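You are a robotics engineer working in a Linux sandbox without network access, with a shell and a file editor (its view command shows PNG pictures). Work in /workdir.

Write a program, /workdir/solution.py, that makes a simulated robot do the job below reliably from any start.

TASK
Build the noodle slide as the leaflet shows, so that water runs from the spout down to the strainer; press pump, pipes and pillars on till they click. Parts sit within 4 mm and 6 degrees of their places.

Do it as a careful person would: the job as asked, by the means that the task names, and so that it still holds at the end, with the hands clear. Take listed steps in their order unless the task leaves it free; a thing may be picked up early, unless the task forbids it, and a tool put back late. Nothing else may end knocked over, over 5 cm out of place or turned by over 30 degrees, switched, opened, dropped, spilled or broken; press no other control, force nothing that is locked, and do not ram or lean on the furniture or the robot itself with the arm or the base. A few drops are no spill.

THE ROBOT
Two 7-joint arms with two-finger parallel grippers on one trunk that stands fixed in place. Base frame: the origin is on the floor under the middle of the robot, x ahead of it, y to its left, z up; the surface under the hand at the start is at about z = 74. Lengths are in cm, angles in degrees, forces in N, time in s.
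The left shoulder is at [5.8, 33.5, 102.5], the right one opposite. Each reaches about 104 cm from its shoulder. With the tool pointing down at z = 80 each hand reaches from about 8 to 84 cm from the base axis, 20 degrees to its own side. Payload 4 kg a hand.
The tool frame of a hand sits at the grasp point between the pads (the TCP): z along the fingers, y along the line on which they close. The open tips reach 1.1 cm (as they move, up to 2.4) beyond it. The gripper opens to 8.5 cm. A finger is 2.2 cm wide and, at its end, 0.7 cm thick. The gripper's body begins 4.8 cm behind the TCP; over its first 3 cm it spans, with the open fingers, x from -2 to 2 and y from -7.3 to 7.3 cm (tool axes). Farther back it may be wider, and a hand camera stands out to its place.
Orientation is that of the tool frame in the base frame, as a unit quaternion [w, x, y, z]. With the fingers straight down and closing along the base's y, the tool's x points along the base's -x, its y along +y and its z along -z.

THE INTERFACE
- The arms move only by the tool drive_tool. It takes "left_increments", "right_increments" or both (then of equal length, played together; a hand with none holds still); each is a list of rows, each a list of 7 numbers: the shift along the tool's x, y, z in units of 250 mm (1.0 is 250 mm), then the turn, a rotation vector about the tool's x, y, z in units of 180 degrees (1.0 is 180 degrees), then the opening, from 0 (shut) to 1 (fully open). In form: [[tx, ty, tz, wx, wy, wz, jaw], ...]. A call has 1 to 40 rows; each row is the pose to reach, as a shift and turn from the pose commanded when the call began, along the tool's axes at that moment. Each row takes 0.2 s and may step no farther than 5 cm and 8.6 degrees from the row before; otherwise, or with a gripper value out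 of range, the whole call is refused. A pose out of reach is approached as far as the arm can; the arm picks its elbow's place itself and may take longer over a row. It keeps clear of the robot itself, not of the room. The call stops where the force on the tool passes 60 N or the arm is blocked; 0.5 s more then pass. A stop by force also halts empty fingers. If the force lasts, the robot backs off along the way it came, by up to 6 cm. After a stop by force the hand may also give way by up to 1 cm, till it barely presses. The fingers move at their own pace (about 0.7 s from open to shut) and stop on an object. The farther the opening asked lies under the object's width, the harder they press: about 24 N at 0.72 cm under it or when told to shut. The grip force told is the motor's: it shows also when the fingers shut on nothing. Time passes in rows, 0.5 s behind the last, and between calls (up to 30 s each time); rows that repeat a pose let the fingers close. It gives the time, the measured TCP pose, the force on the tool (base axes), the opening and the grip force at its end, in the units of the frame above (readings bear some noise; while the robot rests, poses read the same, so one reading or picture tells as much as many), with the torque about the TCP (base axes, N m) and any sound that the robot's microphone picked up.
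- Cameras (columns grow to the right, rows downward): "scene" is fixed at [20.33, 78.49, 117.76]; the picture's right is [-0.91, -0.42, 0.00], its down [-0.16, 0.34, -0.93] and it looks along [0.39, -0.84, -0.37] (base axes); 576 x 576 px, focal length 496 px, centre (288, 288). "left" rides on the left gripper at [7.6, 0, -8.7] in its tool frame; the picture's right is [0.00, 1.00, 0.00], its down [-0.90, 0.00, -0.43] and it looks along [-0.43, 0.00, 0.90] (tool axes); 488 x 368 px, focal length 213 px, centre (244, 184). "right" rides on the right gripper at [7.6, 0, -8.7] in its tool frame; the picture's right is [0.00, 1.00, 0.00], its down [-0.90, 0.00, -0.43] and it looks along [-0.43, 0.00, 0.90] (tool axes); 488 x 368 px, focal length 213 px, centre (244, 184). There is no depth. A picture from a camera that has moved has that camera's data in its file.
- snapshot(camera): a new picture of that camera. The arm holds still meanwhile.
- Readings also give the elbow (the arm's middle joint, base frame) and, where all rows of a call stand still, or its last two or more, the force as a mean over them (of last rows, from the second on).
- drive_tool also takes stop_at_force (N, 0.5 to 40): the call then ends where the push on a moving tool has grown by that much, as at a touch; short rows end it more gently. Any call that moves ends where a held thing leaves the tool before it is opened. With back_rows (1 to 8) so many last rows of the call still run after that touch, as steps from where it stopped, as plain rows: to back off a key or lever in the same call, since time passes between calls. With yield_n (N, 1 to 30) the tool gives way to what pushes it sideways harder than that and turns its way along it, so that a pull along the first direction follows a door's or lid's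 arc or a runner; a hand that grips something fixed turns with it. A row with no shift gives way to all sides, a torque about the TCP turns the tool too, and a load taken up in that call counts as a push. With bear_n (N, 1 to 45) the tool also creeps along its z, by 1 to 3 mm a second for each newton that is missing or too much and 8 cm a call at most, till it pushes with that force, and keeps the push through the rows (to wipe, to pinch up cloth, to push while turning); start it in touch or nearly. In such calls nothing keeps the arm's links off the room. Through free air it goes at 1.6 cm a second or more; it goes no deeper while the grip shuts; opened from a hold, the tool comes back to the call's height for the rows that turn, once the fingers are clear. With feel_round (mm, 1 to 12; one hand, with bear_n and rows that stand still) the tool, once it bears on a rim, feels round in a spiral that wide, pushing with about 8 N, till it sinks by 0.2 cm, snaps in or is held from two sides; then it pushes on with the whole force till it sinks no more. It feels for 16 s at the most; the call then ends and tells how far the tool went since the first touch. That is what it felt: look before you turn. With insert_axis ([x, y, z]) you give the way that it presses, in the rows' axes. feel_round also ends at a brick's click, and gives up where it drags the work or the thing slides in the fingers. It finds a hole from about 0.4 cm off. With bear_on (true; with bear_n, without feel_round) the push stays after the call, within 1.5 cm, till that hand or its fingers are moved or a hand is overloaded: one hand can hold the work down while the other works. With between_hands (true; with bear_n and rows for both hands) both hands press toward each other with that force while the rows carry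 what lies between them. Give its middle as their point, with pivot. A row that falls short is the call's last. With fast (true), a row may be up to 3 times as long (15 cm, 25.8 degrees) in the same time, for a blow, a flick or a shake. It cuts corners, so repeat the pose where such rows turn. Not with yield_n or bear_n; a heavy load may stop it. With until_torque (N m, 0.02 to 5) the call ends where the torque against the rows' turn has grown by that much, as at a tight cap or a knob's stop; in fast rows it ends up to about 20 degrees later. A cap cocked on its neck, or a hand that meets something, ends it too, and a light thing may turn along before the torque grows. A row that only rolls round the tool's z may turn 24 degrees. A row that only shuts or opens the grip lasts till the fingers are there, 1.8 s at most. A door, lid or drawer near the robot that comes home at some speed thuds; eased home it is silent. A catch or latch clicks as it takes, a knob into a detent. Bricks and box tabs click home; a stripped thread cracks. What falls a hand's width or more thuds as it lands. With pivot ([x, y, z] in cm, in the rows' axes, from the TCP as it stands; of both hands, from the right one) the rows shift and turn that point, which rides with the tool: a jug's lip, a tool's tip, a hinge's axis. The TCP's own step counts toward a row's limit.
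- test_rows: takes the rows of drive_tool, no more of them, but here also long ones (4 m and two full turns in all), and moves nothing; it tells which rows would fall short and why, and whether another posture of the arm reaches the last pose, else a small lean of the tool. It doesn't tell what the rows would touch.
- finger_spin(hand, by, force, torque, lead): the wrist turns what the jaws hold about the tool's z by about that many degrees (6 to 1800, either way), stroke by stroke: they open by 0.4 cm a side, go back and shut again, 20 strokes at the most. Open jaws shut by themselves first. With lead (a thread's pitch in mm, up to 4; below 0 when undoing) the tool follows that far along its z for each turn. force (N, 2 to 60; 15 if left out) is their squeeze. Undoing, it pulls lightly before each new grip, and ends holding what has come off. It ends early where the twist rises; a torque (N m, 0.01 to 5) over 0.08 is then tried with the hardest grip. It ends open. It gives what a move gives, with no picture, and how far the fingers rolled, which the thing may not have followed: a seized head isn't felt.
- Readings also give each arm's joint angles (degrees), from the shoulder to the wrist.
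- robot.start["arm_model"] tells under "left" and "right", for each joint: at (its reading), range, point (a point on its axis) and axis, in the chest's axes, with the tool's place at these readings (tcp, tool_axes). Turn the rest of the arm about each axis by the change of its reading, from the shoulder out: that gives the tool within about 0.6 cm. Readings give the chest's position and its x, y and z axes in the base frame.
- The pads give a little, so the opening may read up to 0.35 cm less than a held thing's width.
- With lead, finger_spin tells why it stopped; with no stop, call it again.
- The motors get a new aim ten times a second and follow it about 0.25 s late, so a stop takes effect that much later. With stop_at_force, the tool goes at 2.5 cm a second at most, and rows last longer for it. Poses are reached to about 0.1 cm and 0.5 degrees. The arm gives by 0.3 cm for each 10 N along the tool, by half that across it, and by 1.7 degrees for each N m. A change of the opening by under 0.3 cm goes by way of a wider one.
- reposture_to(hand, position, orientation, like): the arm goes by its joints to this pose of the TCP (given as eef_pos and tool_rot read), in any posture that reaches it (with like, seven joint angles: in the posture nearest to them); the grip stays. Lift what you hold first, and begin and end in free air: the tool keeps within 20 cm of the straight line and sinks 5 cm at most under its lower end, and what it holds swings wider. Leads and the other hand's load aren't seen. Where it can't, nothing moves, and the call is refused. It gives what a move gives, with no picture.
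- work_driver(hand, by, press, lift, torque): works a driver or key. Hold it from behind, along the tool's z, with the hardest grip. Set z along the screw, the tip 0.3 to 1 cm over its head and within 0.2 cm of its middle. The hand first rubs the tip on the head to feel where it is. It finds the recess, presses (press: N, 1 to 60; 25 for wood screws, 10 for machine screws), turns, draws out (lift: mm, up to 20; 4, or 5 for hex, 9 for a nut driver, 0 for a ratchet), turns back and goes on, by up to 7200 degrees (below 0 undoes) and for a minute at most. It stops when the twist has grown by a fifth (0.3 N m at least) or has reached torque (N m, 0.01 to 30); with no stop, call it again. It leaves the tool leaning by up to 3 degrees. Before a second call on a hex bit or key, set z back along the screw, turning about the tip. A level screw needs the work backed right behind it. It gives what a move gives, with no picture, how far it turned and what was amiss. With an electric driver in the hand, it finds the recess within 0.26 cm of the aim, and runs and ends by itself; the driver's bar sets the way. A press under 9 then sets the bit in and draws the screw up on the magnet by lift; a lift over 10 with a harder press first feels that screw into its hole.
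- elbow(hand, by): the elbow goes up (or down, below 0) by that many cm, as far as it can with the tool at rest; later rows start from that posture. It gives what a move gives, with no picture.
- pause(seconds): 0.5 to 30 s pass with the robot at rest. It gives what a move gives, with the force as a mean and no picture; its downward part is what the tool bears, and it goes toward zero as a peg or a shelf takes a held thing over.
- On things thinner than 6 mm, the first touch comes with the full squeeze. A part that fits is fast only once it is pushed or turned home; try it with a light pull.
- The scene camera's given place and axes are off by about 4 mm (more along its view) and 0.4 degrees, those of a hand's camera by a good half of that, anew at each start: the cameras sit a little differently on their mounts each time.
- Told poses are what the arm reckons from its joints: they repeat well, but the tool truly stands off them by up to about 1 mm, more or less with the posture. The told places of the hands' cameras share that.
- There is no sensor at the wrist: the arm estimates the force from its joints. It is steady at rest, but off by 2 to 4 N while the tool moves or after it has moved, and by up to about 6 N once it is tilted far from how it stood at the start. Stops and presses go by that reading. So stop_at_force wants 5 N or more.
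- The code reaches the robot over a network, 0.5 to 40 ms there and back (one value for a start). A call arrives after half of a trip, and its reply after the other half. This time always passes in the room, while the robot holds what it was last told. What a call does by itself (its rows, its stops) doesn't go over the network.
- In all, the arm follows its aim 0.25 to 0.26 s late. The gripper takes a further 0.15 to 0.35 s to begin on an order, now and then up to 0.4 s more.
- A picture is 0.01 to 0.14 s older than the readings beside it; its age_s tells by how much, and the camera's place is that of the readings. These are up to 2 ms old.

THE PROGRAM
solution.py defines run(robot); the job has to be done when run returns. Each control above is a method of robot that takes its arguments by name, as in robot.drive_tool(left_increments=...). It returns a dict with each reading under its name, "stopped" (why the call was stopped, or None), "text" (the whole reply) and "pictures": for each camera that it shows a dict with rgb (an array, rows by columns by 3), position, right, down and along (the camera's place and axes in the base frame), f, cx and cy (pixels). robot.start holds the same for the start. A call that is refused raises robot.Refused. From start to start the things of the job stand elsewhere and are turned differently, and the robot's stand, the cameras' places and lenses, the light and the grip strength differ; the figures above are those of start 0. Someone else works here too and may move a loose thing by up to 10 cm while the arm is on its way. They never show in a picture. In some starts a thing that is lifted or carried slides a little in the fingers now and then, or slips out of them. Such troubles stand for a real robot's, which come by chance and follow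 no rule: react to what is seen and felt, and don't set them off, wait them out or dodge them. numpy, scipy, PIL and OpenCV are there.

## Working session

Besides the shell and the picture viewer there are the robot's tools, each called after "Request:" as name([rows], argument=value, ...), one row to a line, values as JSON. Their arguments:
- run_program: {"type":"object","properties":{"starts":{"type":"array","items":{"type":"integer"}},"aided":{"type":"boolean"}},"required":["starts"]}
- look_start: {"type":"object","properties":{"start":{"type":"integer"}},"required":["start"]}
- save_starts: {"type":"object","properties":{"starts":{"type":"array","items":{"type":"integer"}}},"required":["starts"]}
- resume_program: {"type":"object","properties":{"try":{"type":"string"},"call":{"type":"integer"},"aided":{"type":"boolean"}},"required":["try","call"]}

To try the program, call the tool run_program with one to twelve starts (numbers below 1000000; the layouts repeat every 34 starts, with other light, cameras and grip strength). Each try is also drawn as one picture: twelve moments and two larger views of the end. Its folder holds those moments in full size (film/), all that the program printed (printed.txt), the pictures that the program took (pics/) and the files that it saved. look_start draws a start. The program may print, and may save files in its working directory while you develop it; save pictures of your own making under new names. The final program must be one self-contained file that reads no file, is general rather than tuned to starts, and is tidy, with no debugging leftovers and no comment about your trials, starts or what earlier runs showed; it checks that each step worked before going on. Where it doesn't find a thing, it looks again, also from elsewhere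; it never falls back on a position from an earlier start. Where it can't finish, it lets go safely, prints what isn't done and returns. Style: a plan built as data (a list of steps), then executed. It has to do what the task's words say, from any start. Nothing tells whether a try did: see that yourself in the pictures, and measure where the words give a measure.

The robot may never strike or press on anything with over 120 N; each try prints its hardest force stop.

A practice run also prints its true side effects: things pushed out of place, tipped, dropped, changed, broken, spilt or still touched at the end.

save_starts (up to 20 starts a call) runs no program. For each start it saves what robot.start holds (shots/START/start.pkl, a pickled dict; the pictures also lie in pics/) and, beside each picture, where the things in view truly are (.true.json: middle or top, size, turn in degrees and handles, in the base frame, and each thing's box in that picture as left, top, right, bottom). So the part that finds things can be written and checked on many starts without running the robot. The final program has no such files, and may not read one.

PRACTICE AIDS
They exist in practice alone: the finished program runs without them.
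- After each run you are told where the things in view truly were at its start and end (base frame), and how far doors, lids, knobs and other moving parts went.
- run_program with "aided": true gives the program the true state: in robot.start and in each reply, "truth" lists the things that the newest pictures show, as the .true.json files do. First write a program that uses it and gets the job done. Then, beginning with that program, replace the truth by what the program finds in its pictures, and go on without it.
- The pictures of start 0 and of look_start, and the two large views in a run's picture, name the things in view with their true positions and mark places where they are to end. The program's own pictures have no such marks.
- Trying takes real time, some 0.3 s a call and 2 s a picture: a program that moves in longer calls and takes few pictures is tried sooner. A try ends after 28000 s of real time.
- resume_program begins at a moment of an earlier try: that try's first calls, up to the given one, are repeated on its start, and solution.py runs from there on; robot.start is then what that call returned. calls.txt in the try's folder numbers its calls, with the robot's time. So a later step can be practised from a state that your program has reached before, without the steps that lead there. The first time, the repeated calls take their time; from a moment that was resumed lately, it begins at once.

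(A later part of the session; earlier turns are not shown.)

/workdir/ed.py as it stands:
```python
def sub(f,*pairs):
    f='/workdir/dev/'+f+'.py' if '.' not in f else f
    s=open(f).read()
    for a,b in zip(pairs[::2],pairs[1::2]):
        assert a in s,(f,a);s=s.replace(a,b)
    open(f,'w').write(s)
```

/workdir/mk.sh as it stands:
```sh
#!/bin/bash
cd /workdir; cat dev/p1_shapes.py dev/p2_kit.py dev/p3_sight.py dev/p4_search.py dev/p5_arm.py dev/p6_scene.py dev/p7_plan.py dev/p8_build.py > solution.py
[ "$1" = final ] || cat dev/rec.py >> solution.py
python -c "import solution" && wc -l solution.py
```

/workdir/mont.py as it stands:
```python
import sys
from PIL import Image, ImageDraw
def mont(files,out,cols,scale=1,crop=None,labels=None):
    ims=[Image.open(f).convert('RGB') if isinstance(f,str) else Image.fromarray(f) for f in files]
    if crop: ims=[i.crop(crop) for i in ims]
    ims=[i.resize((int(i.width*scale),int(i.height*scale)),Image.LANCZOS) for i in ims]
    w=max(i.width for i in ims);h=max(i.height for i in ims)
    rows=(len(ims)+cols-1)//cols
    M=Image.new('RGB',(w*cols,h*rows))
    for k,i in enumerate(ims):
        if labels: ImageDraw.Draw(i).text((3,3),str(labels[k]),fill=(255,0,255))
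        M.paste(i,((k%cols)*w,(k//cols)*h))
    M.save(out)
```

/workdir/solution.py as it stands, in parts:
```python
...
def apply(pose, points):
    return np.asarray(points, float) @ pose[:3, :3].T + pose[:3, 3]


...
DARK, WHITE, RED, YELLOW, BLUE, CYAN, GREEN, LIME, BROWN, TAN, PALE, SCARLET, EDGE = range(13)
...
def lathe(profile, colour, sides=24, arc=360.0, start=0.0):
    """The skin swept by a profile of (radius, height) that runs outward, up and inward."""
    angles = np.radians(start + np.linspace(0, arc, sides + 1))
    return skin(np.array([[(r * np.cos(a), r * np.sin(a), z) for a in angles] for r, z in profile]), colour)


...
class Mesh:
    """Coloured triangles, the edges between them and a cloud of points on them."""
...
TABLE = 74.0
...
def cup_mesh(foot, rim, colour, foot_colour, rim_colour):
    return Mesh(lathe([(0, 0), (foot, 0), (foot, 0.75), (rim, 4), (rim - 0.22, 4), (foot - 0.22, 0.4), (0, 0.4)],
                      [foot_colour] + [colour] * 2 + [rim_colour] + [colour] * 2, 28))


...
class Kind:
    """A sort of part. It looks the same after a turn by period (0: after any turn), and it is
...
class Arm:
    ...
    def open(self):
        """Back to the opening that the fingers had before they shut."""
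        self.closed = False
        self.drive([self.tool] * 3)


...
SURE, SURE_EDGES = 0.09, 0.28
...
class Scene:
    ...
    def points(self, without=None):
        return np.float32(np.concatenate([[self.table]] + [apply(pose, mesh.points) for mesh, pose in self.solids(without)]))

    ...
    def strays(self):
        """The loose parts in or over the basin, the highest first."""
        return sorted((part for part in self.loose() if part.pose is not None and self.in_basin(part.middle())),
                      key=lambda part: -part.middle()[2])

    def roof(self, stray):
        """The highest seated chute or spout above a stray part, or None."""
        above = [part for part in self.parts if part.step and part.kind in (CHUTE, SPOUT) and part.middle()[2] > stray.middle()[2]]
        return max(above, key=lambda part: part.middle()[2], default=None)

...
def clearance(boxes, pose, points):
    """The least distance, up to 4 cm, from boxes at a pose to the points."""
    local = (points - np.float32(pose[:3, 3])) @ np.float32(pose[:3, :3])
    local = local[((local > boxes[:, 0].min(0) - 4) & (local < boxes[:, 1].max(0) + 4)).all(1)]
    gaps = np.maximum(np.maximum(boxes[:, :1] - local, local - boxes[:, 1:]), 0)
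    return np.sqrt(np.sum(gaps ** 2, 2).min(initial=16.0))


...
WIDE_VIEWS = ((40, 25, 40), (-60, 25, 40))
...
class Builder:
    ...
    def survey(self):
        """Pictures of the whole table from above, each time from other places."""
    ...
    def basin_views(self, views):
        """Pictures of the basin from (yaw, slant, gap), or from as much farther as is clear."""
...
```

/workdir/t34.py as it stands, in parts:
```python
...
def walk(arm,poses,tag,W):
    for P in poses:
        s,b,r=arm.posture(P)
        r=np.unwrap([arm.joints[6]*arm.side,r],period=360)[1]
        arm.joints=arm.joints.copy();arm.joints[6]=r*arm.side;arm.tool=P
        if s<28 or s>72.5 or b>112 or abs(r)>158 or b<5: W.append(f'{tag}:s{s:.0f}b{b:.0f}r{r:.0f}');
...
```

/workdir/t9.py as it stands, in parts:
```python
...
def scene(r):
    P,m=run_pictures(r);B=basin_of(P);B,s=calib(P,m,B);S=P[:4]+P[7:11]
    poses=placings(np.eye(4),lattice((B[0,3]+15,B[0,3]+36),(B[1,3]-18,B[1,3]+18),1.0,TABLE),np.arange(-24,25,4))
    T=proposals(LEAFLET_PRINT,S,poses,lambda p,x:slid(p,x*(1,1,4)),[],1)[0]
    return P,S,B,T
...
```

```bash
cd /workdir; cat dev/p7_plan.py
```

```text
# ---------------------------------------------------------------- choosing grips and ways

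Grip = namedtuple("Grip", "cost pose width opening firm")  # pose: of the tool, in the part's frame; firm: fit for pressing
Transfer = namedtuple("Transfer", "cost arm part grip pick_spin place_spin")
APPROACH, NEAR = 7.0, 18.0
SIDE_PITCHES = (42, 48, 54, 66, 72, 78, 90, 102, 114, 126, 132, 138)


def clearance(boxes, pose, points):
    """The least distance, up to 4 cm, from boxes at a pose to the points."""
    local = (points - np.float32(pose[:3, 3])) @ np.float32(pose[:3, :3])
    local = local[((local > boxes[:, 0].min(0) - 4) & (local < boxes[:, 1].max(0) + 4)).all(1)]
    gaps = np.maximum(np.maximum(boxes[:, :1] - local, local - boxes[:, 1:]), 0)
    return np.sqrt(np.sum(gaps ** 2, 2).min(initial=16.0))


def lowest(boxes, pose):
    return pose[2, 3] + np.minimum(boxes[:, 0] * pose[2, :3], boxes[:, 1] * pose[2, :3]).sum(1).min()


def backed(pose, by=APPROACH):
    return pose @ shift(z=-by)


def upright_grips(kind):
    """(cost, pose, width, firm) of the grips from above, straight or leaning."""
    yaws = {CHUTE: (0, 180), SPOUT: (0, 15, -15, 30, -30, 180, 165, 195, 150, 210)}.get(kind, (0,))
    ways = [(0, 0)]
    if kind is CHUTE:
        ways += [(roll, 0) for roll in (8, -8, 16, -16)] + [(0, along) for along in (2, -2, 4, -4, 6.5, -6.5)]
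    for yaw, pitch, (roll, along) in itertools.product(yaws, range(-48, 49, 6), ways):
        yield (abs(pitch) / 12 + abs(wrapped(yaw, 180)) / 60 + abs(roll) / 4 + abs(along),
               shift(along, 0, kind.height - 0.07 * along) @ turn(z=yaw) @ turn(y=pitch) @ turn(x=roll) @ DOWN,
               kind.width, abs(along) <= 2)


def span(points, rim):
    """The width of what lies between the pads, a rim of theirs left out; points are given from the finger tips."""
    x, y, z = points.T
    return 2 * np.abs(y[(np.abs(x) < 1.1 - rim) & (np.abs(y) < FULLY_OPEN / 2) & (z < -rim)]).max(initial=0)


@functools.cache
def side_grips(kind):
    """The same from the side, for a fallen part: the finger tips reach past its axis by a bite.

    A chute or a spout is taken at its socket, with the pads before and behind it; a chute's is flat there.
    """
    points, top, ways = kind.mesh.points, kind.mesh.high[2], []
    yaws, heights = (0,), [0.9, *np.linspace(4.3, top - 1.9, int(top / 3.3) + 1)] if top > 5 else [0.9, 1.6, 0.5 * top]
    if kind.period == 360:
        yaws, heights = (90, 270), (0.1, 0.4, 0.7)
    for yaw, height, pitch, sign, bite in itertools.product(yaws, heights, SIDE_PITCHES, (1, -1), (1.6, 1.1, 0.7, 0.35, 0)):
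        tips = shift(z=height) @ turn(z=yaw) @ turn(y=sign * pitch) @ DOWN @ shift(z=bite - 0.9 * (kind is CHUTE))
        width, firmly = (span(apply(inverse(tips), points), rim) for rim in (0, 0.3))
        pose = backed(tips, finger_tip(width))
        if (bite + 1.1 * abs(np.cos(np.radians(pitch))) > 0.65 and max(width - 0.3, 1) < firmly and width < 7.9
                and clearance(hand_boxes(width + 0.6), pose, points) > 0.15):
            ways.append((abs(pitch - 46) / 12 + abs(height - 0.6 * top) / 2 + 2 * (1.6 - bite), pose, width, False))
    return ways


def grips(part, whim):
    """The ways to hold a part, the plainest first; whim shuffles them for another try."""
    random = np.random.default_rng(whim)
    ways = upright_grips(part.kind)
    if not is_upright(part.pose):
        ways = side_grips(part.kind) * is_fallen(part.pose) + [(cost, pose, width, False) for cost, pose, width, _ in ways]
    return sorted((Grip(cost + 2 * (1.5 - spare) + whim * random.random(), pose, width, min(width + spare, FULLY_OPEN), firm)
                   for cost, pose, width, firm in ways for spare in (1.5, 0.7)), key=lambda grip: grip.cost)


def strain(arm, pose):
    """How awkward the pose is for the arm; infinite where it is out of reach."""
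    if pose[2, 2] > -np.cos(np.radians(57)) or pose[1, 3] * arm.side < -28:
        return np.inf
    stretch, bend, roll, droop, front = arm.posture(pose)
    if not (SHORTEST_STRETCH < stretch <= LONGEST_STRETCH and bend < SHARPEST_BEND and abs(roll) < 148
            and droop > 10 and front - APPROACH * pose[0, 2] > 22):
        return np.inf
    return (max(0, abs(roll) - 110) / 30 + abs(roll) / 400 + max(0, 25 - droop) / 8
            + max(0, stretch - 70) / 2 + max(0, 40 - stretch) / 5)


def crowding(arm, pose, boxes, ground, points):
    """How tight the hand's way to the pose is; infinite where it would touch something."""
    gap = 4.0 if lowest(boxes, pose) > ground + 0.25 else 0.0
    way = [backed(pose, by) for by in (0, 2, 4.5, APPROACH)] + [shift(z=z) @ backed(pose) for z in (4, 9, 15)]
    for step in way + [shift(z=z) @ pose for z in (3, 7)]:
        if gap < 0.25:
            return np.inf
        gap = min(gap, clearance(boxes, arm.leaned(step), points))
    return 3 * max(0, 1.6 - gap) ** 2 if gap >= 0.25 else np.inf


def best_spin(scene, arm, kind, pose, grip, points, limit=np.inf):
    """(cost, spin): the best way to have the hand at the grip on a part at this pose."""
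    ground = TABLE + FLOOR * scene.in_basin(pose[:3, 3])
    boxes = grip_boxes(grip.opening, grip.width)
    near = points[np.linalg.norm(points[:, :2] - pose[:2, 3], axis=1) < 36]
    choice = limit, None
    for cost, spin in sorted((strain(arm, pose @ turn(z=spin) @ grip.pose), spin) for spin in kind.spins):
        if cost >= choice[0]:
            break
        cost += crowding(arm, pose @ turn(z=spin) @ grip.pose, boxes, ground, near)
        if cost < choice[0]:
            choice = cost, spin
    return choice


def plan_transfer(scene, arms, parts, goal, whim=0, firm=True, ways=None):
    """The easiest way to bring one of the parts to the goal in one grip, or None. ways narrows the grips and arms."""
    choice, limit = None, np.inf
    for part in parts:
        if scene.is_taken(part, goal):
            continue
        points = scene.points(part)
        for grip, arm in ways or itertools.product(grips(part, whim), arms):
            room = limit - grip.cost
            if room <= 0:
                break
            if (firm and not grip.firm) or min(strain(arm, goal @ turn(z=spin) @ grip.pose) for spin in part.kind.spins) >= room:
                continue
            pick, pick_spin = best_spin(scene, arm, part.kind, part.pose, grip, points, room)
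            if pick_spin is not None:
                place, place_spin = best_spin(scene, arm, part.kind, goal, grip, points, room - pick)
                if place_spin is not None:
                    limit = grip.cost + pick + place
                    choice = Transfer(limit, arm, part, grip, pick_spin, place_spin)
    return choice


def takings(scene, arms, part, whim):
    """The grips and arms with which the part can be taken where it is."""
    points = scene.points(part)
    return [(grip, arm) for grip, arm in itertools.product(grips(part, whim), arms)
            if best_spin(scene, arm, part.kind, part.pose, grip, points)[1] is not None]


def turnings(kind, rest, place):
    """The pose rest at the place, turned by the yaws that make a difference."""
    return placings(rest, place[None], range(0, (kind.period or 1) if is_upright(rest) else 360, 45))


def stations(scene, part, rest):
    """Poses like rest in which the part could be set on free table, the roomiest first."""
    points = scene.points(part)
    places = lattice(scene.table[0] + (-17, 7), scene.table[1] + (-44, 44), 3.0, TABLE)
    places = places[~scene.in_basin(places)]
    room = cKDTree(points[:, :2]).query(places[:, :2])[0]
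    places = places[np.argsort(np.abs(places[:, 1]) / 20 - np.minimum(room, 11))]
    while len(places):
        for pose in turnings(part.kind, rest, places[0]):
            if clearance(part.kind.mesh.box, pose, points) > 2.5:
                yield pose
        places = places[np.linalg.norm(places - places[0], axis=1) > 7]


def plan_detour(scene, arms, parts, goal, whim):
    """(transfer, station) that sets one of the parts down where it is easier to take, else a neighbour aside, or None.

    A fallen part is stood up, or first laid so that it can be stood up.
    """
    def gap(point):
        return min(np.linalg.norm(point - place) for place in [goal[:3, 3]] + [part.middle() for part in parts])

    def helps(mover, station):
        home, mover.pose = mover.pose, scene.settled(mover.kind, station)
        if mover in parts and is_fallen(station):
            ways, place = takings(scene, arms, mover, 0), scene.ground(mover.kind, station)[:3, 3]
            onward = ways and any(plan_transfer(scene, arms, [mover], pose, firm=False, ways=ways)
                                  for release in mover.kind.releases for pose in turnings(mover.kind, release, place))
        else:
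            onward = plan_transfer(scene, arms, parts, goal, firm=is_upright(parts[0].pose))
        mover.pose = home
        return onward

    neighbours = sorted((other for other in scene.loose() if other.pose is not None and other not in parts
                         and gap(other.middle()) < NEAR), key=lambda other: gap(other.middle()) - other.middle()[2])
    fallback = None
    for mover in parts + neighbours:
        ways = takings(scene, arms, mover, whim)
        rests = mover.kind.releases + mover.kind.sides if is_fallen(mover.pose) else [np.eye(4)]
        for station in itertools.chain(*(itertools.islice(stations(scene, mover, rest), 64) for rest in rests if ways)):
            if mover not in parts and gap(mover.middle(station)) < NEAR + 2:
                continue
            transfer = plan_transfer(scene, arms, [mover], station, firm=False, ways=ways)
            if transfer and helps(mover, station):
                return transfer, station
            if transfer and (mover not in parts or lean(mover.pose) - lean(station) > 45):
                fallback = fallback or (transfer, station)
                if mover not in parts:
                    break
    return fallback


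def plan_drag(scene, arms, part, whim):
    """(arm, pose, stroke) with which shut fingers bring a fallen part nearer to where it can be taken, or None.

    They shove it from behind; a flat-sided part may also be drawn by pressing on its back.
    """
    points, home, boxes, mesh = scene.points(part), part.pose, hand_boxes(0), part.kind.mesh
    body = apply(home, mesh.points)
    centre, ground = body.mean(0), body[:, 2].min()
    core = apply(home, mesh.middle + (mesh.points - mesh.middle) * (1 - 1.4 / (mesh.high - mesh.low)))
    obstacles = cKDTree(points[points[:, 2] > ground + 0.3])
    points = points[np.linalg.norm(points[:, :2] - centre[:2], axis=1) < 40]
    backs = [(x, y, body[np.linalg.norm(body[:, :2] - (x, y), axis=1) < 1.3, 2].max() - 0.9)
             for x, y, _ in (centre, apply(home, 0.9 * UP), apply(home, 0.7 * mesh.high[2] * UP)) if part.kind.period]

    def room(stroke):
        return obstacles.query(core + stroke, distance_upper_bound=3.0)[0].min(initial=3.0)

    def behind(stroke):
        way = unit(stroke)
        in_line = body[np.abs(np.cross(body - centre, way)[:, 2]) < 1.2] - centre
        x, y, _ = centre + way * ((in_line @ way).min() - 1.6)
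        return [(x, y, ground + 0.9)]

    def drags(stroke, touches):
        for tips, pitch, yaw, arm in itertools.product(touches, (0, 12, -12, 24, -24, 36, -36, 48, -48), range(0, 360, 30), arms):
            pose = backed(shift(*tips) @ turn(z=yaw) @ turn(y=pitch) @ DOWN, finger_tip(0))
            path = [shift(*stroke * share) @ pose for share in (0, 1, 0.5)]
            if all(strain(arm, step) < 4 and crowding(arm, step, boxes, ground, points) < np.inf for step in path):
                yield arm, pose, stroke

    def helps(stroke):
        part.pose = shift(*stroke) @ home
        ways, part.pose = takings(scene, arms, part, 0), home
        return len(ways) > 3

    random, fallback = np.random.default_rng(whim), None
    strokes = [apply(turn(z=yaw), (length, 0, 0)) for yaw in range(0, 360, 20) for length in (3.5, 6.5)]
    strokes = [stroke for stroke in strokes if min(map(room, np.linspace(0, stroke, 9))) > 0.7 * min(room(0), 1.0)]
    strokes.sort(key=lambda stroke: 0.1 * stroke[0] - room(stroke) + 0.5 * whim * random.random())
    for stroke, touches in [(stroke, behind(stroke)) for stroke in strokes] + [(stroke, backs) for stroke in strokes]:
        drag = next(drags(stroke, touches), None)
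        if drag and helps(stroke):
            return drag
        fallback = fallback or drag
    return fallback


def plan_way(arm, goal, opening, points):
    """Three legs to the goal: up, across at the least height that is clear, and down."""
    bodies, floor = [(hand_boxes(max(opening, arm.width)), np.eye(4))], TABLE + 22
    if arm.held:
        bodies, floor = bodies + [(arm.held.kind.mesh.box, arm.hold)], TABLE
    for height in np.arange(max(min(arm.tool[2, 3], goal[2, 3]), floor), 126, 2.0):
        start, end = (shift(z=max(height - pose[2, 3], 0)) @ pose for pose in (arm.eased(), goal))
        across = [arm.leaned(start)] + arm.swing(start, end)
        dense = [across[0]] + [pose for a, b in zip(across, across[1:]) for pose in between(a, b, 2.3)]
        if all(clearance(boxes, pose @ offset, points) > 2.4 and lowest(boxes, pose @ offset) > TABLE + 2
               for pose in dense for boxes, offset in bodies):
            up, down = ([arm.leaned(pose) for pose in between(a, b, 3.0) if distance(a, b) > 0]
                        for a, b in ((arm.tool, start), (end, goal)))
            return up, across[1:], down
    raise Setback("there is no clear way")
```

```bash
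cd /workdir; cat dev/p8_build.py dev/rec.py
```

```text
# ---------------------------------------------------------------- doing the steps

SURVEY = turn(z=180) @ turn(y=25) @ DOWN
CLOSE_VIEWS = ((40, 20, 26), (0, 5, 20), (-100, -10, 18))
WIDE_VIEWS = ((40, 25, 40), (-60, 25, 40))
HOVER = 2.0
DRAG, TOUCH, PUSH, PRESS = 5.0, 8.0, 12.0, 24.0
TRIES = 16


class Builder:
    def __init__(self, robot):
        self.arms = [Arm(robot, "left"), Arm(robot, "right")]
        self.scene = Scene()
        self.surveys, self.calibrated = 0, False
        self.scene.find_basin([Picture(robot.start["pictures"][arm.name], arm.width, arm.mount) for arm in self.arms])

    # -------- getting about

    def travel(self, arm, goal, opening=None):
        opening = arm.opening if opening is None else opening
        up, across, down = plan_way(arm, goal, opening, self.scene.points(arm.held))
        arm.move(up)
        arm.opening = opening
        arm.move(across)
        arm.move(down)

    def park(self, arm):
        rest = shift(36, 52 * arm.side, 108) @ turn(z=180 + 25 * arm.side) @ DOWN
        if distance(arm.tool, rest) > 2:
            self.travel(arm, rest)
        if arm.is_wound():
            arm.unwind()
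            arm.move([rest])

    def make_ready(self, arm):
        """Parks the other arm, and this one too if it has to unwind."""
        for other in self.arms:
            if other is not arm or arm.is_wound():
                self.park(other)

    # -------- looking

    def survey(self):
        """Pictures of the whole table from above, each time from other places."""
        pictures = []
        dx, dy = 5 * min(self.surveys, 1) * np.cos(2.4 * self.surveys + np.array([0, np.pi / 2]))
        self.surveys += 1
        for arm in self.arms:
            self.make_ready(arm)
            far = 30 if arm.side > 0 else -40
            for x, y in ((-8, far), (15, far), (12, 8 * arm.side), (-8, 16 * arm.side)):
                self.travel(arm, arm.leaned(shift(*self.scene.table + (x + dx, y + dy, 34)) @ SURVEY), FULLY_OPEN)
                pictures.append(arm.look())
        return pictures

    def basin_views(self, views):
        """Pictures of the basin from (yaw, slant, gap), or from as much farther as is clear."""
        pictures = []
        points, boxes = self.scene.points(), hand_boxes(FULLY_OPEN)
        for arm in self.arms[::-1]:
            self.make_ready(arm)
            for yaw, slant, nearest in views:
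                for gap in range(nearest, 50, 3):
                    pose = arm.leaned(camera_pose(self.scene.basin[:3, 3], 180 + yaw * arm.side, slant, gap))
                    if min(clearance(boxes, arm.leaned(shift(z=z) @ pose), points) for z in (0, 5, 10)) > 3.5:
                        self.travel(arm, pose, FULLY_OPEN)
                        pictures.append(arm.look())
                        break
        return pictures

    def first_look(self):
        """Finds everything on the table and calibrates the cameras on the basin."""
        pictures = self.survey()
        if self.scene.basin is None and not self.scene.find_basin(pictures):
            raise Setback("the basin isn't to be seen")
        self.scene.calibrate(self.arms, pictures)
        self.scene.find_leaflet(pictures)
        self.scene.find_parts(pictures)
        if any(part.pose is None for part in self.scene.parts):
            self.scene.find_parts(pictures + self.survey())
        self.scene.calibrate(self.arms, pictures + self.basin_views(CLOSE_VIEWS))
        self.calibrated = True

    def look_again(self):
        pictures = self.survey()
        if not self.scene.track_basin(pictures) and not self.scene.find_basin(pictures):
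            raise Setback("the basin isn't to be seen")
        for part, pose in self.scene.unseated(pictures):
            part.step, part.pose, part.dropped = None, pose, True
        self.scene.find_parts(pictures)
        self.scene.find_toppled(pictures)

    def inspect(self):
        """A last look at the whole slide; a doubt is settled from other places."""
        pictures = self.basin_views(WIDE_VIEWS)
        self.scene.track_basin(pictures)
        if any(self.scene.unseated(pictures)):
            self.look_again()

    def measure_hold(self, arm, picture):
        """Measures how the part lies in the fingers now. Returns whether it was made out."""
        kind, view = arm.held.kind, inverse(picture.pose) @ arm.tool
        hold = inverse(arm.tool) @ aimed(kind, arm.tool @ arm.hold, [picture])
        x, support = fit_with_jumps(kind.mesh, [picture], lambda x: [view @ twist(x) @ hold],
                                    (0.08, 0.03, 0.04, 0.2, 0.5, 2 if kind is SPOUT else 0.5), (0.35, 0, 0.35, 0, 4, 0))
        arm.hold = twist(x) @ hold
        return support > 0.12

    # -------- handling

    def approach(self, arm, part, grip):
        """Brings the open fingers round the part, which has to be where it was expected."""
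        expected, name = part.pose, part.kind.name
        self.make_ready(arm)
        self.travel(arm, arm.leaned(backed(expected @ grip.pose)), grip.opening)
        self.scene.follow_parts(part, arm.look())
        if part.pose is None or distance(part.pose, expected) > 1.0 or angle_between(part.pose, expected) > 12:
            part.doubts.append(part.middle(expected))
            raise Setback(f"the {name} isn't where it was")
        aim = part.pose @ grip.pose
        if clearance(grip_boxes(grip.opening, grip.width), aim, self.scene.points(part)) < 0.05:
            raise Setback(f"something stands in the way of the {name}")
        arm.move([arm.leaned(backed(aim, APPROACH - 1))])
        if arm.drive([arm.leaned(pose) for pose in between(arm.tool, aim, 1.0)], stop_at_force=TOUCH + 1):
            raise Setback(f"the hand touched something on its way to the {name}")
        arm.move([aim])
        if not self.scene.refit(part, arm.look(), heading(expected), (0.2, 0.2, 3), (0.25, 0.25, 0)).confirms(0.35):
            raise Setback(f"the {name} isn't where it was")

    def pick(self, transfer):
        arm, part, kind = transfer.arm, transfer.part, transfer.part.kind
        part.pose = part.pose @ turn(z=transfer.pick_spin)
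        self.approach(arm, part, transfer.grip)
        arm.shut()
        if abs(arm.width - transfer.grip.width) > 0.5:
            part.doubts.append(part.middle())
            raise Setback(f"the fingers missed the {kind.name}")
        # The pads centre the part and square its flat sides, so only its place along them is open.
        found = self.scene.refit(part, arm.look(), heading(arm.tool @ DOWN), (0.2, 0.1, 4 if kind is SPOUT else 1), (0.35, 0, 0))
        part.pose = arm.source = kind.alike(found.pose, part.pose)
        arm.held, arm.hold, arm.girth = part, inverse(arm.tool) @ part.pose, arm.width

    def lower(self, arm, aim, depth):
        """Lowers the tool to the aim and a little beyond, till the part touches."""
        arm.move([shift(z=depth + 0.7) @ aim])
        arm.drive(between(arm.tool, shift(z=-0.7) @ aim, 0.25), stop_at_force=TOUCH)
        arm.check_grip()

    def let_go(self, arm):
        if arm.held and arm.is_empty():
            arm.held.pose, arm.held.dropped = None, True
        elif arm.held:
            arm.held.pose = arm.tool @ arm.hold
        arm.held = None
        arm.open()
        arm.move([arm.leaned(pose) for pose in between(arm.tool, backed(arm.tool), 1.5)])

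    def set_down(self, arm, pose):
        part = arm.held
        self.travel(arm, arm.leaned(shift(z=HOVER + 1) @ pose @ inverse(arm.hold)))
        self.measure_hold(arm, arm.look())
        self.lower(arm, pose @ inverse(arm.hold), 0.8)
        # A part that is stood up may come to rest on the slanting fingers; drawn out level, they don't lift it.
        aside = shift(*-4.5 * unit(arm.tool[:3, 2] * (1, 1, 0)) + 0.1 * UP) @ arm.tool
        if lean(arm.tool @ DOWN) > 45 and clearance(hand_boxes(arm.opening), aside, self.scene.points(part)) > 0.3:
            arm.open()
            arm.move(between(arm.tool, aside, 0.6))
        self.let_go(arm)
        part.pose = pose if pose is arm.source else self.scene.settled(part.kind, pose)
        self.scene.relocate(part, arm.look())

    def drag(self, part, arm, pose, stroke):
        """Lowers the shut fingers onto the part's back or behind it, and takes it along."""
        self.make_ready(arm)
        self.travel(arm, shift(z=3.5) @ pose, 0)
        if arm.drive(between(arm.tool, pose, 0.25), stop_at_force=DRAG + 1):
            arm.bear(DRAG, stroke)
        else:
            arm.drive(between(arm.tool, shift(*stroke) @ pose, 0.25), stop_at_force=DRAG + 1)
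        part.pose = shift(*stroke) @ part.pose
        arm.move([shift(z=4) @ arm.tool])

    def seat(self, arm, step, spin):
        """One go at fitting the held part. Returns whether it clicked or sank to its seat."""
        def aim():
            return self.scene.basin @ step.place @ turn(z=spin) @ inverse(arm.hold)

        def gap():
            return arm.tool[2, 3] - aim()[2, 3]

        def home():
            return "snap" in arm.heard if step.clicks else gap() < min(0.55 * step.depth, 0.7)

        self.travel(arm, arm.leaned(shift(z=step.depth + HOVER) @ aim()))
        picture = arm.look()
        if not self.measure_hold(arm, picture):
            raise Setback(f"the {step.kind.name} has shifted in the fingers")
        arm.held.pose = arm.tool @ arm.hold
        self.scene.track_basin([picture])
        if clearance(hand_boxes(arm.width), aim(), self.scene.points(arm.held)) < 0.1:
            raise Setback(f"the {step.kind.name} lies too crooked in the fingers")
        arm.heard = ""
        self.lower(arm, aim(), step.depth)
        if not home():
            arm.bear(PUSH)
        if not home() and gap() > 0.55 * step.depth:
            arm.bear(TOUCH, feel_round=5)
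        if not home() and step.clicks and gap() < 0.7 * step.depth:
            arm.bear(PRESS)
        return home()

    def has_landed(self, arm, step):
        """Whether the held part had dropped onto its seat. It may have clicked, so it is pressed and not lifted."""
        def offset():
            return (arm.tool @ arm.hold - self.scene.basin @ step.place)[:3, 3]

        if not step.clicks or np.hypot(*offset()[:2]) > 0.5 or offset()[2] > step.depth + 0.5:
            return False
        arm.heard = ""
        arm.bear(PRESS)
        self.measure_hold(arm, arm.look())
        return "snap" in arm.heard or offset()[2] < 0.55 * step.depth

    def free_hands(self):
        """Puts back what is held and lifts the hands clear."""
        for arm in self.arms:
            if not arm.is_empty():
                self.set_down(arm, arm.source)
            elif arm.closed or clearance(hand_boxes(arm.width), arm.tool, self.scene.points()) < 2 or arm.tool[2, 3] < TABLE + 8:
                self.let_go(arm)

    # -------- steps

    def fit_part(self, transfer, step):
        """Picks the part, seats it and checks the seat: by its click, else by sight."""
        arm, part, scene = transfer.arm, transfer.part, self.scene
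        self.pick(transfer)
        if not self.has_landed(arm, step) and not any(self.seat(arm, step, transfer.place_spin) for _ in range(3)):
            raise Setback(f"the {part.kind.name} doesn't go on")
        if step.clicks:
            part.step = step
        self.let_go(arm)
        pictures = [arm.look()]
        scene.track_basin(pictures)
        if not step.clicks:
            found, misfit = scene.misfit(part, step, pictures)
            if misfit > 1 or not found.confirms(0.7):
                part.pose, part.dropped = found.pose if found.quality > SURE else None, True
                raise Setback(f"the {part.kind.name} doesn't sit right")
        part.step, part.pose = step, scene.basin @ step.place

    def rearrange(self, parts, whim):
        """Makes one of the parts easier to take: by a detour, by unseating what is above it, or by a drag."""
        scene, part = self.scene, parts[0]
        goal = scene.basin @ next(step.place for step in scene.undone() if step.kind is part.kind)
        detour = plan_detour(scene, self.arms, parts, goal, whim)
        if detour:
            transfer, station = detour
            transfer.part.dropped |= not is_upright(transfer.part.pose)
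            self.pick(transfer)
            self.set_down(transfer.arm, station @ turn(z=transfer.place_spin))
            if transfer.part.dropped:
                self.look_again()
        elif part in scene.strays() and scene.roof(part):
            scene.roof(part).step = None
        else:
            drag = is_fallen(part.pose) and plan_drag(scene, self.arms, part, whim)
            part.doubts.append(part.middle())
            if drag:
                self.drag(part, *drag)
            raise Setback(f"no grip on the {part.kind.name} was within reach")

    def attempt(self, step, whim):
        """Does the step, or something that makes it possible. Stray parts are taken out of the basin first."""
        scene, strays = self.scene, self.scene.strays()
        parts = strays[:1] or [part for part in scene.loose(step.kind) if part.pose is not None]
        if not parts:
            scene.loose(step.kind)[0].misses += 1
            raise Setback(f"the {step.kind.name} isn't to be seen")
        its_turn = parts[0].kind is step.kind and len(strays) < 2
        transfer = its_turn and plan_transfer(scene, self.arms, parts, scene.basin @ step.place, whim)
        if transfer:
            self.fit_part(transfer, step)
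        else:
            self.rearrange(parts, whim)

    def build(self):
        """Works on the first step that isn't done; after a setback it looks at everything anew."""
        tries, setbacks, unsure = Counter(), Counter(), True
        while self.scene.undone() and tries[self.scene.undone()[0].text] < TRIES:
            text = self.scene.undone()[0].text
            tries[text] += 1
            try:
                if unsure:
                    self.free_hands()
                    (self.look_again if self.calibrated else self.first_look)()
                unsure = False
                self.attempt(self.scene.undone()[0], setbacks[text] // 2)
                if not self.scene.undone():
                    self.inspect()
            except Setback as setback:
                print(f"{text}: {setback}")
                setbacks[text] += 1
                unsure = True

    def withdraw(self):
        """Leaves both hands empty and clear of the slide."""
        for _ in range(3):
            try:
                self.free_hands()
                for arm in self.arms:
                    self.park(arm)
                return
            except Setback as setback:
                print(f"withdrawing: {setback}")


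def run(robot):
    builder = Builder(robot)
    builder.build()
    builder.withdraw()
    for step in builder.scene.undone():
        print("not done:", step.text)


import pickle, time, traceback
np.set_printoptions(precision=2, suppress=True, linewidth=200)
TRACE = []
class Recorder:
    def __init__(s, robot):
        s._r = robot; s.start = robot.start; s.Refused = robot.Refused; s.log = [('start', {}, s._pack(robot.start))]
    def _pack(s, rep):
        rep = dict(rep)
        if rep.get('pictures'):
            rep['pictures'] = {c: {**p, 'rgb': cv2.imencode('.png', np.asarray(p['rgb']))[1].tobytes()} for c, p in rep['pictures'].items()}
        return rep
    def __getattr__(s, name):
        def call(**kw):
            rep = getattr(s._r, name)(**kw); s.log.append((name, kw, s._pack(rep)))
            opts = {k: v for k, v in kw.items() if not k.endswith('increments') and k not in ('camera', 'insert_axis')}
            if name == 'drive_tool' and (opts or rep.get('stopped') or rep.get('heard')):
                h = 'left' if 'left_increments' in kw else 'right'
                say(f"      {opts} -> {rep.get(h + '_eef_pos')} F{rep.get(h + '_force')} w{rep.get(h + '_grip_width')} {(rep.get('stopped') or '')[:70]} {rep.get('heard') or ''}")
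            return rep
        return call
def say(*a): TRACE.append(f'[{len(REC.log) - 1}] ' + ' '.join(map(str, a)))
def show(v):
    if isinstance(v, np.ndarray) and v.shape == (4, 4): return f'<{v[:3, 3]} yaw{heading(v):.1f} lean{lean(v):.1f}>'
    if isinstance(v, Transfer): return f'T({v.cost:.1f} {v.arm.name} {v.part.kind.name} {show(v.part.pose)} tilt{lean(v.grip.pose @ DOWN):.0f} o{v.grip.opening:.1f} {v.grip.pose[:3, 3]} {v.pick_spin} {v.place_spin})'
    if isinstance(v, Step): return v.text
    if isinstance(v, Part): return v.kind.name
    if isinstance(v, Arm): return v.name
    if isinstance(v, (tuple, list)): return '(' + ' '.join(map(show, v)) + ')'
    if isinstance(v, (float, np.floating)): return f'{v:.2f}'
    if isinstance(v, (Picture, Builder, Scene)): return ''
    return str(v)
def spy(owner, name, before=False, after=None):
    get, put = (owner.get, owner.__setitem__) if isinstance(owner, dict) else (lambda n: getattr(owner, n, None), lambda n, v: setattr(owner, n, v))
    f = get(name)
    if f is None: return
    def g(*a, **k):
        if before: say(name, *map(show, a))
        t = time.time()
        try: r = f(*a, **k)
        except Setback as e:
            say('   !!', name, e); raise
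        if not before or r is not None or after: say('   ', name, '->', show(r) if r is not None else '', after(*a) if after else '', f'{time.time() - t:.0f}s' if time.time() - t > 3 else '')
        return r
    put(name, g)
spy(Builder, 'attempt', True)
spy(Builder, 'look_again', True)
spy(Arm, 'unwind', after=lambda a: a.joints)
spy(Scene, 'misfit')
spy(Builder, 'fit_part')
spy(Builder, 'pick', True, lambda b, t, *a: f'w{t.arm.width} hold {show(t.grip.pose @ t.arm.hold) if t.arm.held else None}')
spy(Builder, 'set_down')
_mh = Builder.measure_hold
def measure_hold(b, arm, picture):
    old = arm.hold; r = _mh(b, arm, picture); d = arm.hold @ inverse(old)
    say('    check_hold -> (' + str(np.r_[d[:3, 3], rotation_vector(d)]), '%.2f)' % fit(arm.held.kind.mesh, [picture], lambda x: [inverse(picture.pose) @ arm.tool @ arm.hold], [1])[1]); return r
Builder.measure_hold = measure_hold
DROPS = 3
CHOSEN = []
_travel = Builder.travel
def travel(b, arm, goal, opening=None):
    if DROPS and not CHOSEN and b.calibrated:
        rng = np.random.default_rng(int(abs(b.arms[0].mount[0]) * 1e6))
        CHOSEN.extend([None] + [PLAN[k] for k in rng.choice(16, DROPS, replace=False)])
    step = (b.scene.undone() or [0])[0]
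    if arm.held and any(step is s for s in CHOSEN) and distance(arm.tool, goal) > 8 and b.scene.in_basin(goal[:3, 3]):
        CHOSEN[:] = [s for s in CHOSEN if s is not step]
        rng = np.random.default_rng(int(abs(arm.tool[0, 3] * 1000 + arm.tool[1, 3] * 77)))
        up, across, down = plan_way(arm, goal, arm.opening, b.scene.points(arm.held)); way = up + across + down
        k = int(rng.integers(1, max(len(up), 2) if rng.random() < .35 else len(way)))
        arm.drive(way[:k]); arm.closed = False; arm.drive((way + [way[-1]] * 3)[k:k + 4]); say('TEST DROP', arm.held.kind.name, way[k][:3, 3] - b.scene.basin[:3, 3]); arm.shut(); arm.check_grip()
    _travel(b, arm, goal, opening)
Builder.travel = travel
_attempt = Builder.attempt
T0 = time.process_time()
def attempt(b, step, whim):
    if whim >= 3 or time.process_time() - T0 > 1100: say('GIVEN UP BY THE TEST'); print('cut short by the test'); raise SystemExit
    _attempt(b, step, whim)
Builder.attempt = attempt
spy(Builder, 'seat', after=lambda b, arm, step, spin: 'gap %.2f' % (arm.tool - b.scene.basin @ step.place @ turn(z=spin) @ inverse(arm.hold))[2, 3])
spy(globals(), 'plan_detour')
spy(globals(), 'plan_drag')
spy(Builder, 'drag')
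spy(Builder, 'rearrange', True)
spy(Scene, 'find_toppled', after=lambda s, *a: ' '.join(f'{p.kind.name}:{p.middle().round(1)}{lean(p.pose):.0f}' for p in s.loose() if p.pose is not None and lean(p.pose) > 0.1))
spy(Scene, 'relocate', after=lambda s, p, *a: p.kind.name + show(p.pose))
spy(Scene, 'track_basin', after=lambda s, *a: show(s.basin))
spy(Scene, 'calibrate', after=lambda s, arms, p: show(s.basin) + str(arms[0].mount) + str(arms[1].mount))
spy(Scene, 'find_parts', after=lambda s, *a: ' '.join(f'{p.kind.name}:{None if p.pose is None else p.pose[:2, 3].round(1)}' for p in s.loose()))
_run = run
def run(robot):
    global REC
    REC = Recorder(robot)
    try: _run(REC)
    except SystemExit: pass
    except BaseException: say(traceback.format_exc()); raise
    finally:
        pickle.dump(REC.log, open('rec.pkl', 'wb')); open('trace.txt', 'w').write('\n'.join(TRACE) + '\n')
```

```bash
cd /workdir; cat > e.py <<'EOF'
from ed import sub
sub('p2_kit',
'''        self.core = np.array([[(-0.35 * width, -0.35 * width, 1.5), (0.35 * width, 0.35 * width, height)]][hollow:])
''','''        self.core = None if hollow else np.array([[(-0.35 * width, -0.35 * width, 1.5), (0.35 * width, 0.35 * width, height)]])
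''',
'3.7, 4.4, overturns=True)','3.7, 4.4, overturns=True, hollow=True)',
'3.5, 4.95, overturns=True)','3.5, 4.95, overturns=True, hollow=True)',
'''STRAINER = Kind("strainer", cup_mesh(2.83, 3.87, TAN, TAN, PALE), 0, 4.2, 7.75, Mesh(lathe([(3.95, 4), (3.55, 4)], EDGE)), True)
SLEEVE = Kind("blue sleeve", Mesh(lathe([(1.9, 0), (2.16, 0), (2.16, 2.8), (1.9, 2.8), (1.9, 0)], CYAN)), 0, 3.0, 4.35)
''','''STRAINER = Kind("strainer", cup_mesh(2.83, 3.87, TAN, TAN, PALE), 0, 4.2, 7.75,
                cue=Mesh(lathe([(3.95, 4), (3.55, 4)], EDGE)), overturns=True, hollow=True)
SLEEVE = Kind("blue sleeve", Mesh(lathe([(1.9, 0), (2.16, 0), (2.16, 2.8), (1.9, 2.8), (1.9, 0)], CYAN)), 0, 3.0, 4.35,
              hollow=True)
''')
sub('p6_scene',
'''        points, others = apply(match.pose, part.kind.mesh.points), self.points(part)
        if points[:, 2].min() < TABLE - 0.6 or clearance(part.kind.core, match.pose, others) == 0:
''','''        points, others, core = apply(match.pose, part.kind.mesh.points), self.points(part), part.kind.core
        if points[:, 2].min() < TABLE - 0.6 or (core is not None and clearance(core, match.pose, others) == 0):
''')
sub('p8_build',
'elif part in scene.strays() and scene.roof(part):','elif part in scene.strays() and scene.roof(part) and part.quality > 1.25 * SURE:',
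'pictures = self.basin_views(WIDE_VIEWS)\n','pictures = self.basin_views(WIDE_VIEWS) or self.survey()\n')
EOF
python e.py; cp solution.py sol_043.py; ./mk.sh; cat t64.py; cat dv.py
```

```text
1883 solution.py
# finder on a recorded survey: t64.py RUN:call  (the 8 pictures up to that call); truth for what stands, finder for what has fallen
from dv import *
import re
def survey_scene(run,c):
    tr=open(f'runs/{run}/trace.txt').read()
    L=pickle.load(open(f'runs/{run}/rec.pkl','rb'));ks=[k for k,l in enumerate(L) if l[0]=='snapshot' and k<=c][-8:]
    P,mount=run_pictures(run,keep=lambda k:k in ks)
    m=[m for m in re.findall(r'\[(\d+)\]\s+track_basin -> \w+ <\[([^\]]*)\] yaw([-\d.]+)',tr) if int(m[0])<=c][-1]
    sc=Scene();sc.set_basin(shift(*np.array(m[1].split(),float))@turn(z=float(m[2])));sc.find_leaflet(P);truth={}
    for k,pose,t in truths(P):
        c=[p for p in sc.loose(KIND[k]) if p not in truth]
        if not c: continue
        st=[s for s in sc.undone() if s.kind is KIND[k] and distance(sc.basin@s.place,pose)<.6 and t['tilt']<4]
        if st: c[0].step=st[0];continue
        c[0].pose=pose if t['tilt']<2 and t['foot_top_z'][0]<74.1 else None;truth[c[0]]=t
    sc.set_basin(sc.basin);return sc,P,truth
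def err(p,pose,t):
    if pose is None: return 'None'
    return f"d{np.linalg.norm(apply(pose,p.kind.mesh.middle)-t['centre']):.1f} t{lean(pose)-t['tilt']:.0f}"
if __name__=='__main__':
  for a in sys.argv[1:]:
    run,c=a.split(':');sc,P,truth=survey_scene(run,int(c));places=sc.table_places(1.0);ims=[]
    for p,t in truth.items():
        if p.pose is not None: continue
        p.dropped=True;t0=time.time();m=sc.search_dropped(p,P,places,12);u=sc.search(p,P,places,12)
        print(a,p.kind.name,t['tilt'],t['centre'],f'{m.quality:.2f}',err(p,m.pose,t),f'upright {u.quality:.2f}',f'{time.time()-t0:.0f}s',flush=True)
        if m.quality>SURE: p.pose=m.pose
import pickle,json,glob,sys,time
from mont import *
def lib(*names):
    return ''.join(open(f'/workdir/dev/{n}.py').read() for n in names)
exec(compile(lib('p1_shapes','p2_kit','p3_sight','p4_search','p5_arm','p6_scene','p7_plan'),'lib','exec'))
def tool_of(read,h):
    q=read[h+'_tool_rot'];T=np.eye(4);T[:3,:3]=Rotation.from_quat([q[1],q[2],q[3],q[0]]).as_matrix();T[:3,3]=read[h+'_eef_pos'];return T
def mkpic(l,mount,gains=None):
    return Picture(l['pic'],l['read'][l['cam']+'_grip_width'],mount[l['cam']],gains and gains[l['cam']])
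def overlay(pic,solids,scale=3,crop=None,pad=14,free=True):
    im=cv2.resize(np.clip(pic.rgb,0,255).astype(np.uint8),None,fx=scale,fy=scale,interpolation=cv2.INTER_CUBIC)
    vs=[(m,inverse(pic.pose)@T) for m,T in solids];allp=[]
    for m,v in vs:
        pts,n,_=outline(pic,m,v,(),2.0)
        if not len(pts): continue
        P=apply(v,pts);px=pic.pixels(P)
        ok=unhidden(P,vs)&(pic.shows(px)|(not free));allp.append(px[ok])
        for u in px[ok]: cv2.circle(im,tuple(int(k) for k in (u+.5)*scale*16-8),10,(255,0,255),-1,cv2.LINE_AA,4)
    if free:
        cs,_=cv2.findContours(cv2.resize(pic.free,None,fx=scale,fy=scale,interpolation=cv2.INTER_NEAREST),cv2.RETR_LIST,cv2.CHAIN_APPROX_NONE);cv2.drawContours(im,cs,-1,(0,255,255),1)
    if crop is True and allp and len(allp[0]):
        a=allp[0];lo=np.maximum(a.min(0)-pad,0)*scale;hi=(a.max(0)+pad)*scale
        im=im[int(lo[1]):int(hi[1]),int(lo[0]):int(hi[0])]
    elif crop and crop is not True: im=im[crop[1]*scale:crop[3]*scale,crop[0]*scale:crop[2]*scale]
    return im.copy()
MESH=dict(pump=PUMP,sleeve=SLEEVE,pot=POT,strainer=STRAINER,green=GREEN_PIPE,brown=BROWN_PIPE,red=RED_PILLAR,yellow=YELLOW_PILLAR,blue=BLUE_PILLAR,white=WHITE_PILLAR,chute=CHUTE,spout=SPOUT);KIND=dict(MESH);MESH={k:v.mesh for k,v in KIND.items()}
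NAMES={'green chute':'chute','blue filter sleeve':'sleeve','water spout':'spout','noodle strainer':'strainer','red relish pot':'pot','red pillar':'red','yellow pillar':'yellow','blue pillar':'blue','white pillar':'white','little white pump':'pump','long green pipe':'green','short brown pipe':'brown'}
def truepose(t):
    k=NAMES[t['name']];m=MESH[k]
    return k,shift(t['centre'][0],t['centre'][1],t['foot_top_z'][0])@turn(z=t['yaw'])@shift(-m.middle[0],0,0)
def start_truth(i):
    T={}
    for c in ['scene','right','left']:
        for t in json.load(open(f'/workdir/shots/{i}/pics/000_{c}.true.json'))['things']: T[(t['name'],tuple(t['centre']))]=t
    return [truepose(t) for t in T.values() if t['name'] in NAMES]
def render_labels(pic,solids,step=1):
    lab=np.full((pic.height,pic.width),-1);dep=np.full(lab.shape,np.inf);who=np.full(lab.shape,-1)
    for k,(m,T) in enumerate(solids):
        v=inverse(pic.pose)@T;P=apply(v,m.vertices)
        if (P[:,2]<1).any(): continue
        px=pic.pixels(P);lo=np.maximum(np.floor(px.min(0)),0).astype(int);hi=np.minimum(np.ceil(px.max(0))+1,(pic.width,pic.height)).astype(int)
        if (hi<=lo).any(): continue
        X,Y=np.meshgrid(np.arange(lo[0],hi[0]),np.arange(lo[1],hi[1]));X=X.ravel();Y=Y.ravel();C=apply(v,m.corners)
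        front=np.sum(C[:,0]*(m.normals@v[:3,:3].T),1)<0;C=C[front];col=m.colours[front]
        for a in range(0,len(X),8000):
            x,y=X[a:a+8000],Y[a:a+8000]
            d,f=first_hits(np.stack([(x-pic.centre[0])/pic.focal,(y-pic.centre[1])/pic.focal,x*0+1.],1),C)
            ok=d<dep[y,x];dep[y[ok],x[ok]]=d[ok];lab[y[ok],x[ok]]=col[f[ok]];who[y[ok],x[ok]]=k
    return lab,who

PAL=np.array([(40,40,60),(255,255,255),(255,0,0),(255,255,0),(0,0,255),(0,220,255),(0,160,0),(170,255,120),(130,60,0),(230,150,60),(255,200,255)],float)
def classes(pic):
    k=pic.shades.argmax(0);w=pic.shades.max(0)[...,None]
    return (PAL[k]*w+np.array([128,128,128])*(1-w)).astype(np.uint8)*pic.free[...,None]

def unpack(rep):
    rep=dict(rep)
    if rep.get('pictures'): rep['pictures']={c:{**p,'rgb':cv2.imdecode(np.frombuffer(p['rgb'],np.uint8),1)} for c,p in rep['pictures'].items()}
    return rep
def load(run):
    return [(n,kw,unpack(r)) for n,kw,r in pickle.load(open(f'/workdir/runs/{run}/rec.pkl','rb'))]
def run_mount(run):
    import re,os
    f=f'/workdir/runs/{run}/trace.txt'
    if not os.path.exists(f): return None
    l=[l for l in open(f) if 'calibrate' in l][-1];a=re.findall(r'\[([^\]]*)\]',l)[-2:]
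    return {h:np.array(v.split(),float) for h,v in zip(('left','right'),a)}
def run_pictures(run,mount=None,keep=lambda k:True):
    mount=mount or run_mount(run)
    L=load(run);s=L[0][2];mount=mount or {h:np.zeros(6) for h in('left','right')}
    w={h:s[h+'_grip_width'] for h in mount};g={h:Picture(s['pictures'][h],w[h],mount[h]).gains for h in mount};out=[]
    for k,(n,kw,r) in enumerate(L):
        for h in mount: w[h]=r.get(h+'_grip_width',w[h])
        if n=='snapshot' and keep(k):
            h=kw['camera'];p=Picture(r['pictures'][h],min(w[h],8.5),mount[h],g[h]);p.hand=h;p.w=w[h];p.call=k;p.truth=r.get('truth');out.append(p)
    return out,mount

def fit_on_table(mesh, pose, pictures, others, reaches=(4, 2.5, 1.5), spread=(0.6, 0.6, 10)):
    backs = [inverse(picture.pose) for picture in pictures]
    x, support = fit(mesh, pictures, lambda x: backs @ slid(pose, x), spread, others, reaches)
    return slid(pose, x), support
def truths(P):
    T={}
    for p in P:
        for t in p.truth:
            if t['name'] in NAMES: T[(t['name'],tuple(np.round(t['centre'])))]=(*truepose(t),t)
    return list(T.values())
```

```bash
cd /workdir; (timeout 550 python t64.py 040_start140:894 043_start146:518 > o1.txt 2>&1 &  timeout 550 python t64.py 040_start143:212 043_start147:243 > o2.txt 2>&1; wait); cat o1.txt o2.txt
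```

```text
040_start140:894 spout 90 [19.3, 38.3, 1.1] 0.08 d89.2 t-45 upright 0.08 63s
043_start146:518 spout 172 [43.4, 0.1, 94.1] 0.04 d18.5 t-69 upright 0.03 44s
040_start143:212 blue pillar 96 [69.5, -3.0, 75.9] 0.28 d0.1 t0 upright 0.03 35s
043_start147:243 blue pillar 96 [52.5, 0.5, 75.9] 0.31 d0.2 t0 upright 0.02 25s
```

```bash
cd /workdir; ./mk.sh final; awk 'length>125{print NR": "length}' solution.py | tr '\n' ' '; echo; python -m pyflakes solution.py 2>&1 | head; python - <<'EOF'
import re,ast,collections
s=open('/workdir/solution.py').read()
t=ast.parse(s)
names=set()
for n in ast.walk(t):
    if isinstance(n,(ast.FunctionDef,ast.ClassDef)): names.add(n.name)
    if isinstance(n,ast.Assign):
        for x in ast.walk(ast.Tuple(n.targets,ast.Store())):
            if isinstance(x,ast.Name): names.add(x.id)
            if isinstance(x,ast.Attribute): names.add(x.attr)
for n in sorted(names):
    if len(re.findall(r'\b'+re.escape(n)+r'\b',s))<2: print('unused',n)
EOF
cat chk.py; ls runs | tail -20
```

```text
1784 solution.py
271: 127 555: 132 686: 132 792: 131 981: 129 997: 131 1063: 130 1073: 133 1099: 131 1148: 127 1163: 129 1322: 129 1421: 130 1600: 129 1690: 129 
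python3.13: No module named pyflakes
unused run
# verdict from the truth in an aided run: every part against its place in the basin's frame (basin fitted to the four pillars)
from dv import *
import re
def verdict(run):
    L=pickle.load(open(f'runs/{run}/rec.pkl','rb'));T=[]
    for n,kw,r in L[::-1][:14]:
        for t in r.get('truth') or []:
            if t['name'] in NAMES and not any(u['name']==t['name'] and np.linalg.norm(np.subtract(u['centre'],t['centre']))<1.5 for u in T): T.append(t)
    P=[(truepose(t),t['tilt']) for t in T];pl={k:p for (k,p),_ in P if k in POSTS or k=='pump'};ref={**POSTS,'pump':PUMP_PEG}
    pl={k:p for k,p in pl.items() if abs(p[2,3]-74.6)<.15}
    if len(pl)<3: return 'too few fast parts'
    a=np.array([ref[k] for k in pl]);b=np.array([p[:2,3] for p in pl.values()]);a0,b0=a-a.mean(0),b-b.mean(0)
    B=turn(z=np.degrees(np.arctan2(np.sum(a0[:,0]*b0[:,1]-a0[:,1]*b0[:,0]),np.sum(a0*b0))));B[:3,3]=(*(b.mean(0)-B[:2,:2]@a.mean(0)),74)
    bad=[];wd=wy=0
    for st in PLAN:
        c=[(distance(p,B@st.place),p,tl) for (k,p),tl in P if KIND[k] is st.kind]
        if not c: bad.append('unseen '+st.kind.name);continue
        d,p,tl=min(c,key=lambda v:v[0]);y=abs(wrapped(heading(p)-heading(B@st.place),st.kind.period)) if st.kind.period else 0
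        if d>.35 or y>4.5 or tl>3: bad.append(f'{st.kind.name} d{d:.2f} y{y:.0f} t{tl}')
        else: wd,wy=max(wd,d),max(wy,y)
    return f'{"OK" if not bad else bad} worst {wd:.2f}cm {wy:.1f}deg basin yaw {heading(B):.1f}'
for pat in sys.argv[1:]:
  for d in sorted(glob.glob(f'runs/{pat}*')):
    run=d[5:];tr=open(d+'/trace.txt').read()
    jumps=[m for m in re.findall(r'\[(\d+)\]\s+check_hold -> \(\[([^\]]*)\] ([\d.]+)',tr) if (np.abs(np.array(m[1].split(),float))>(.2,.2,.22,2,2,2)).any() or float(m[2])<.28]
    q=[float(x) for x in re.findall(r'misfit -> \(\(([\d.]+)',tr)]
    print(run,verdict(run),'feels',tr.count('feel_round'),'minq',min(q,default=0))
    for m in jumps: print('     slide',m[0],np.array(m[1].split(),float),m[2])
    for l in tr.split('\n'):
        if re.search(r'!! (attempt|look_again)|TEST DROP|thud|Error|plan_detour|seat -> False|passed its|blocked',l): print('    ',l[:170])
037_start119
037_start120
038_start119
039_start119
040_start136
040_start137
040_start138
040_start139
040_start140
040_start141
040_start142
040_start143
041_start140
042_start140
043_start144
043_start145
043_start146
043_start147
043_start148
043_start149
```

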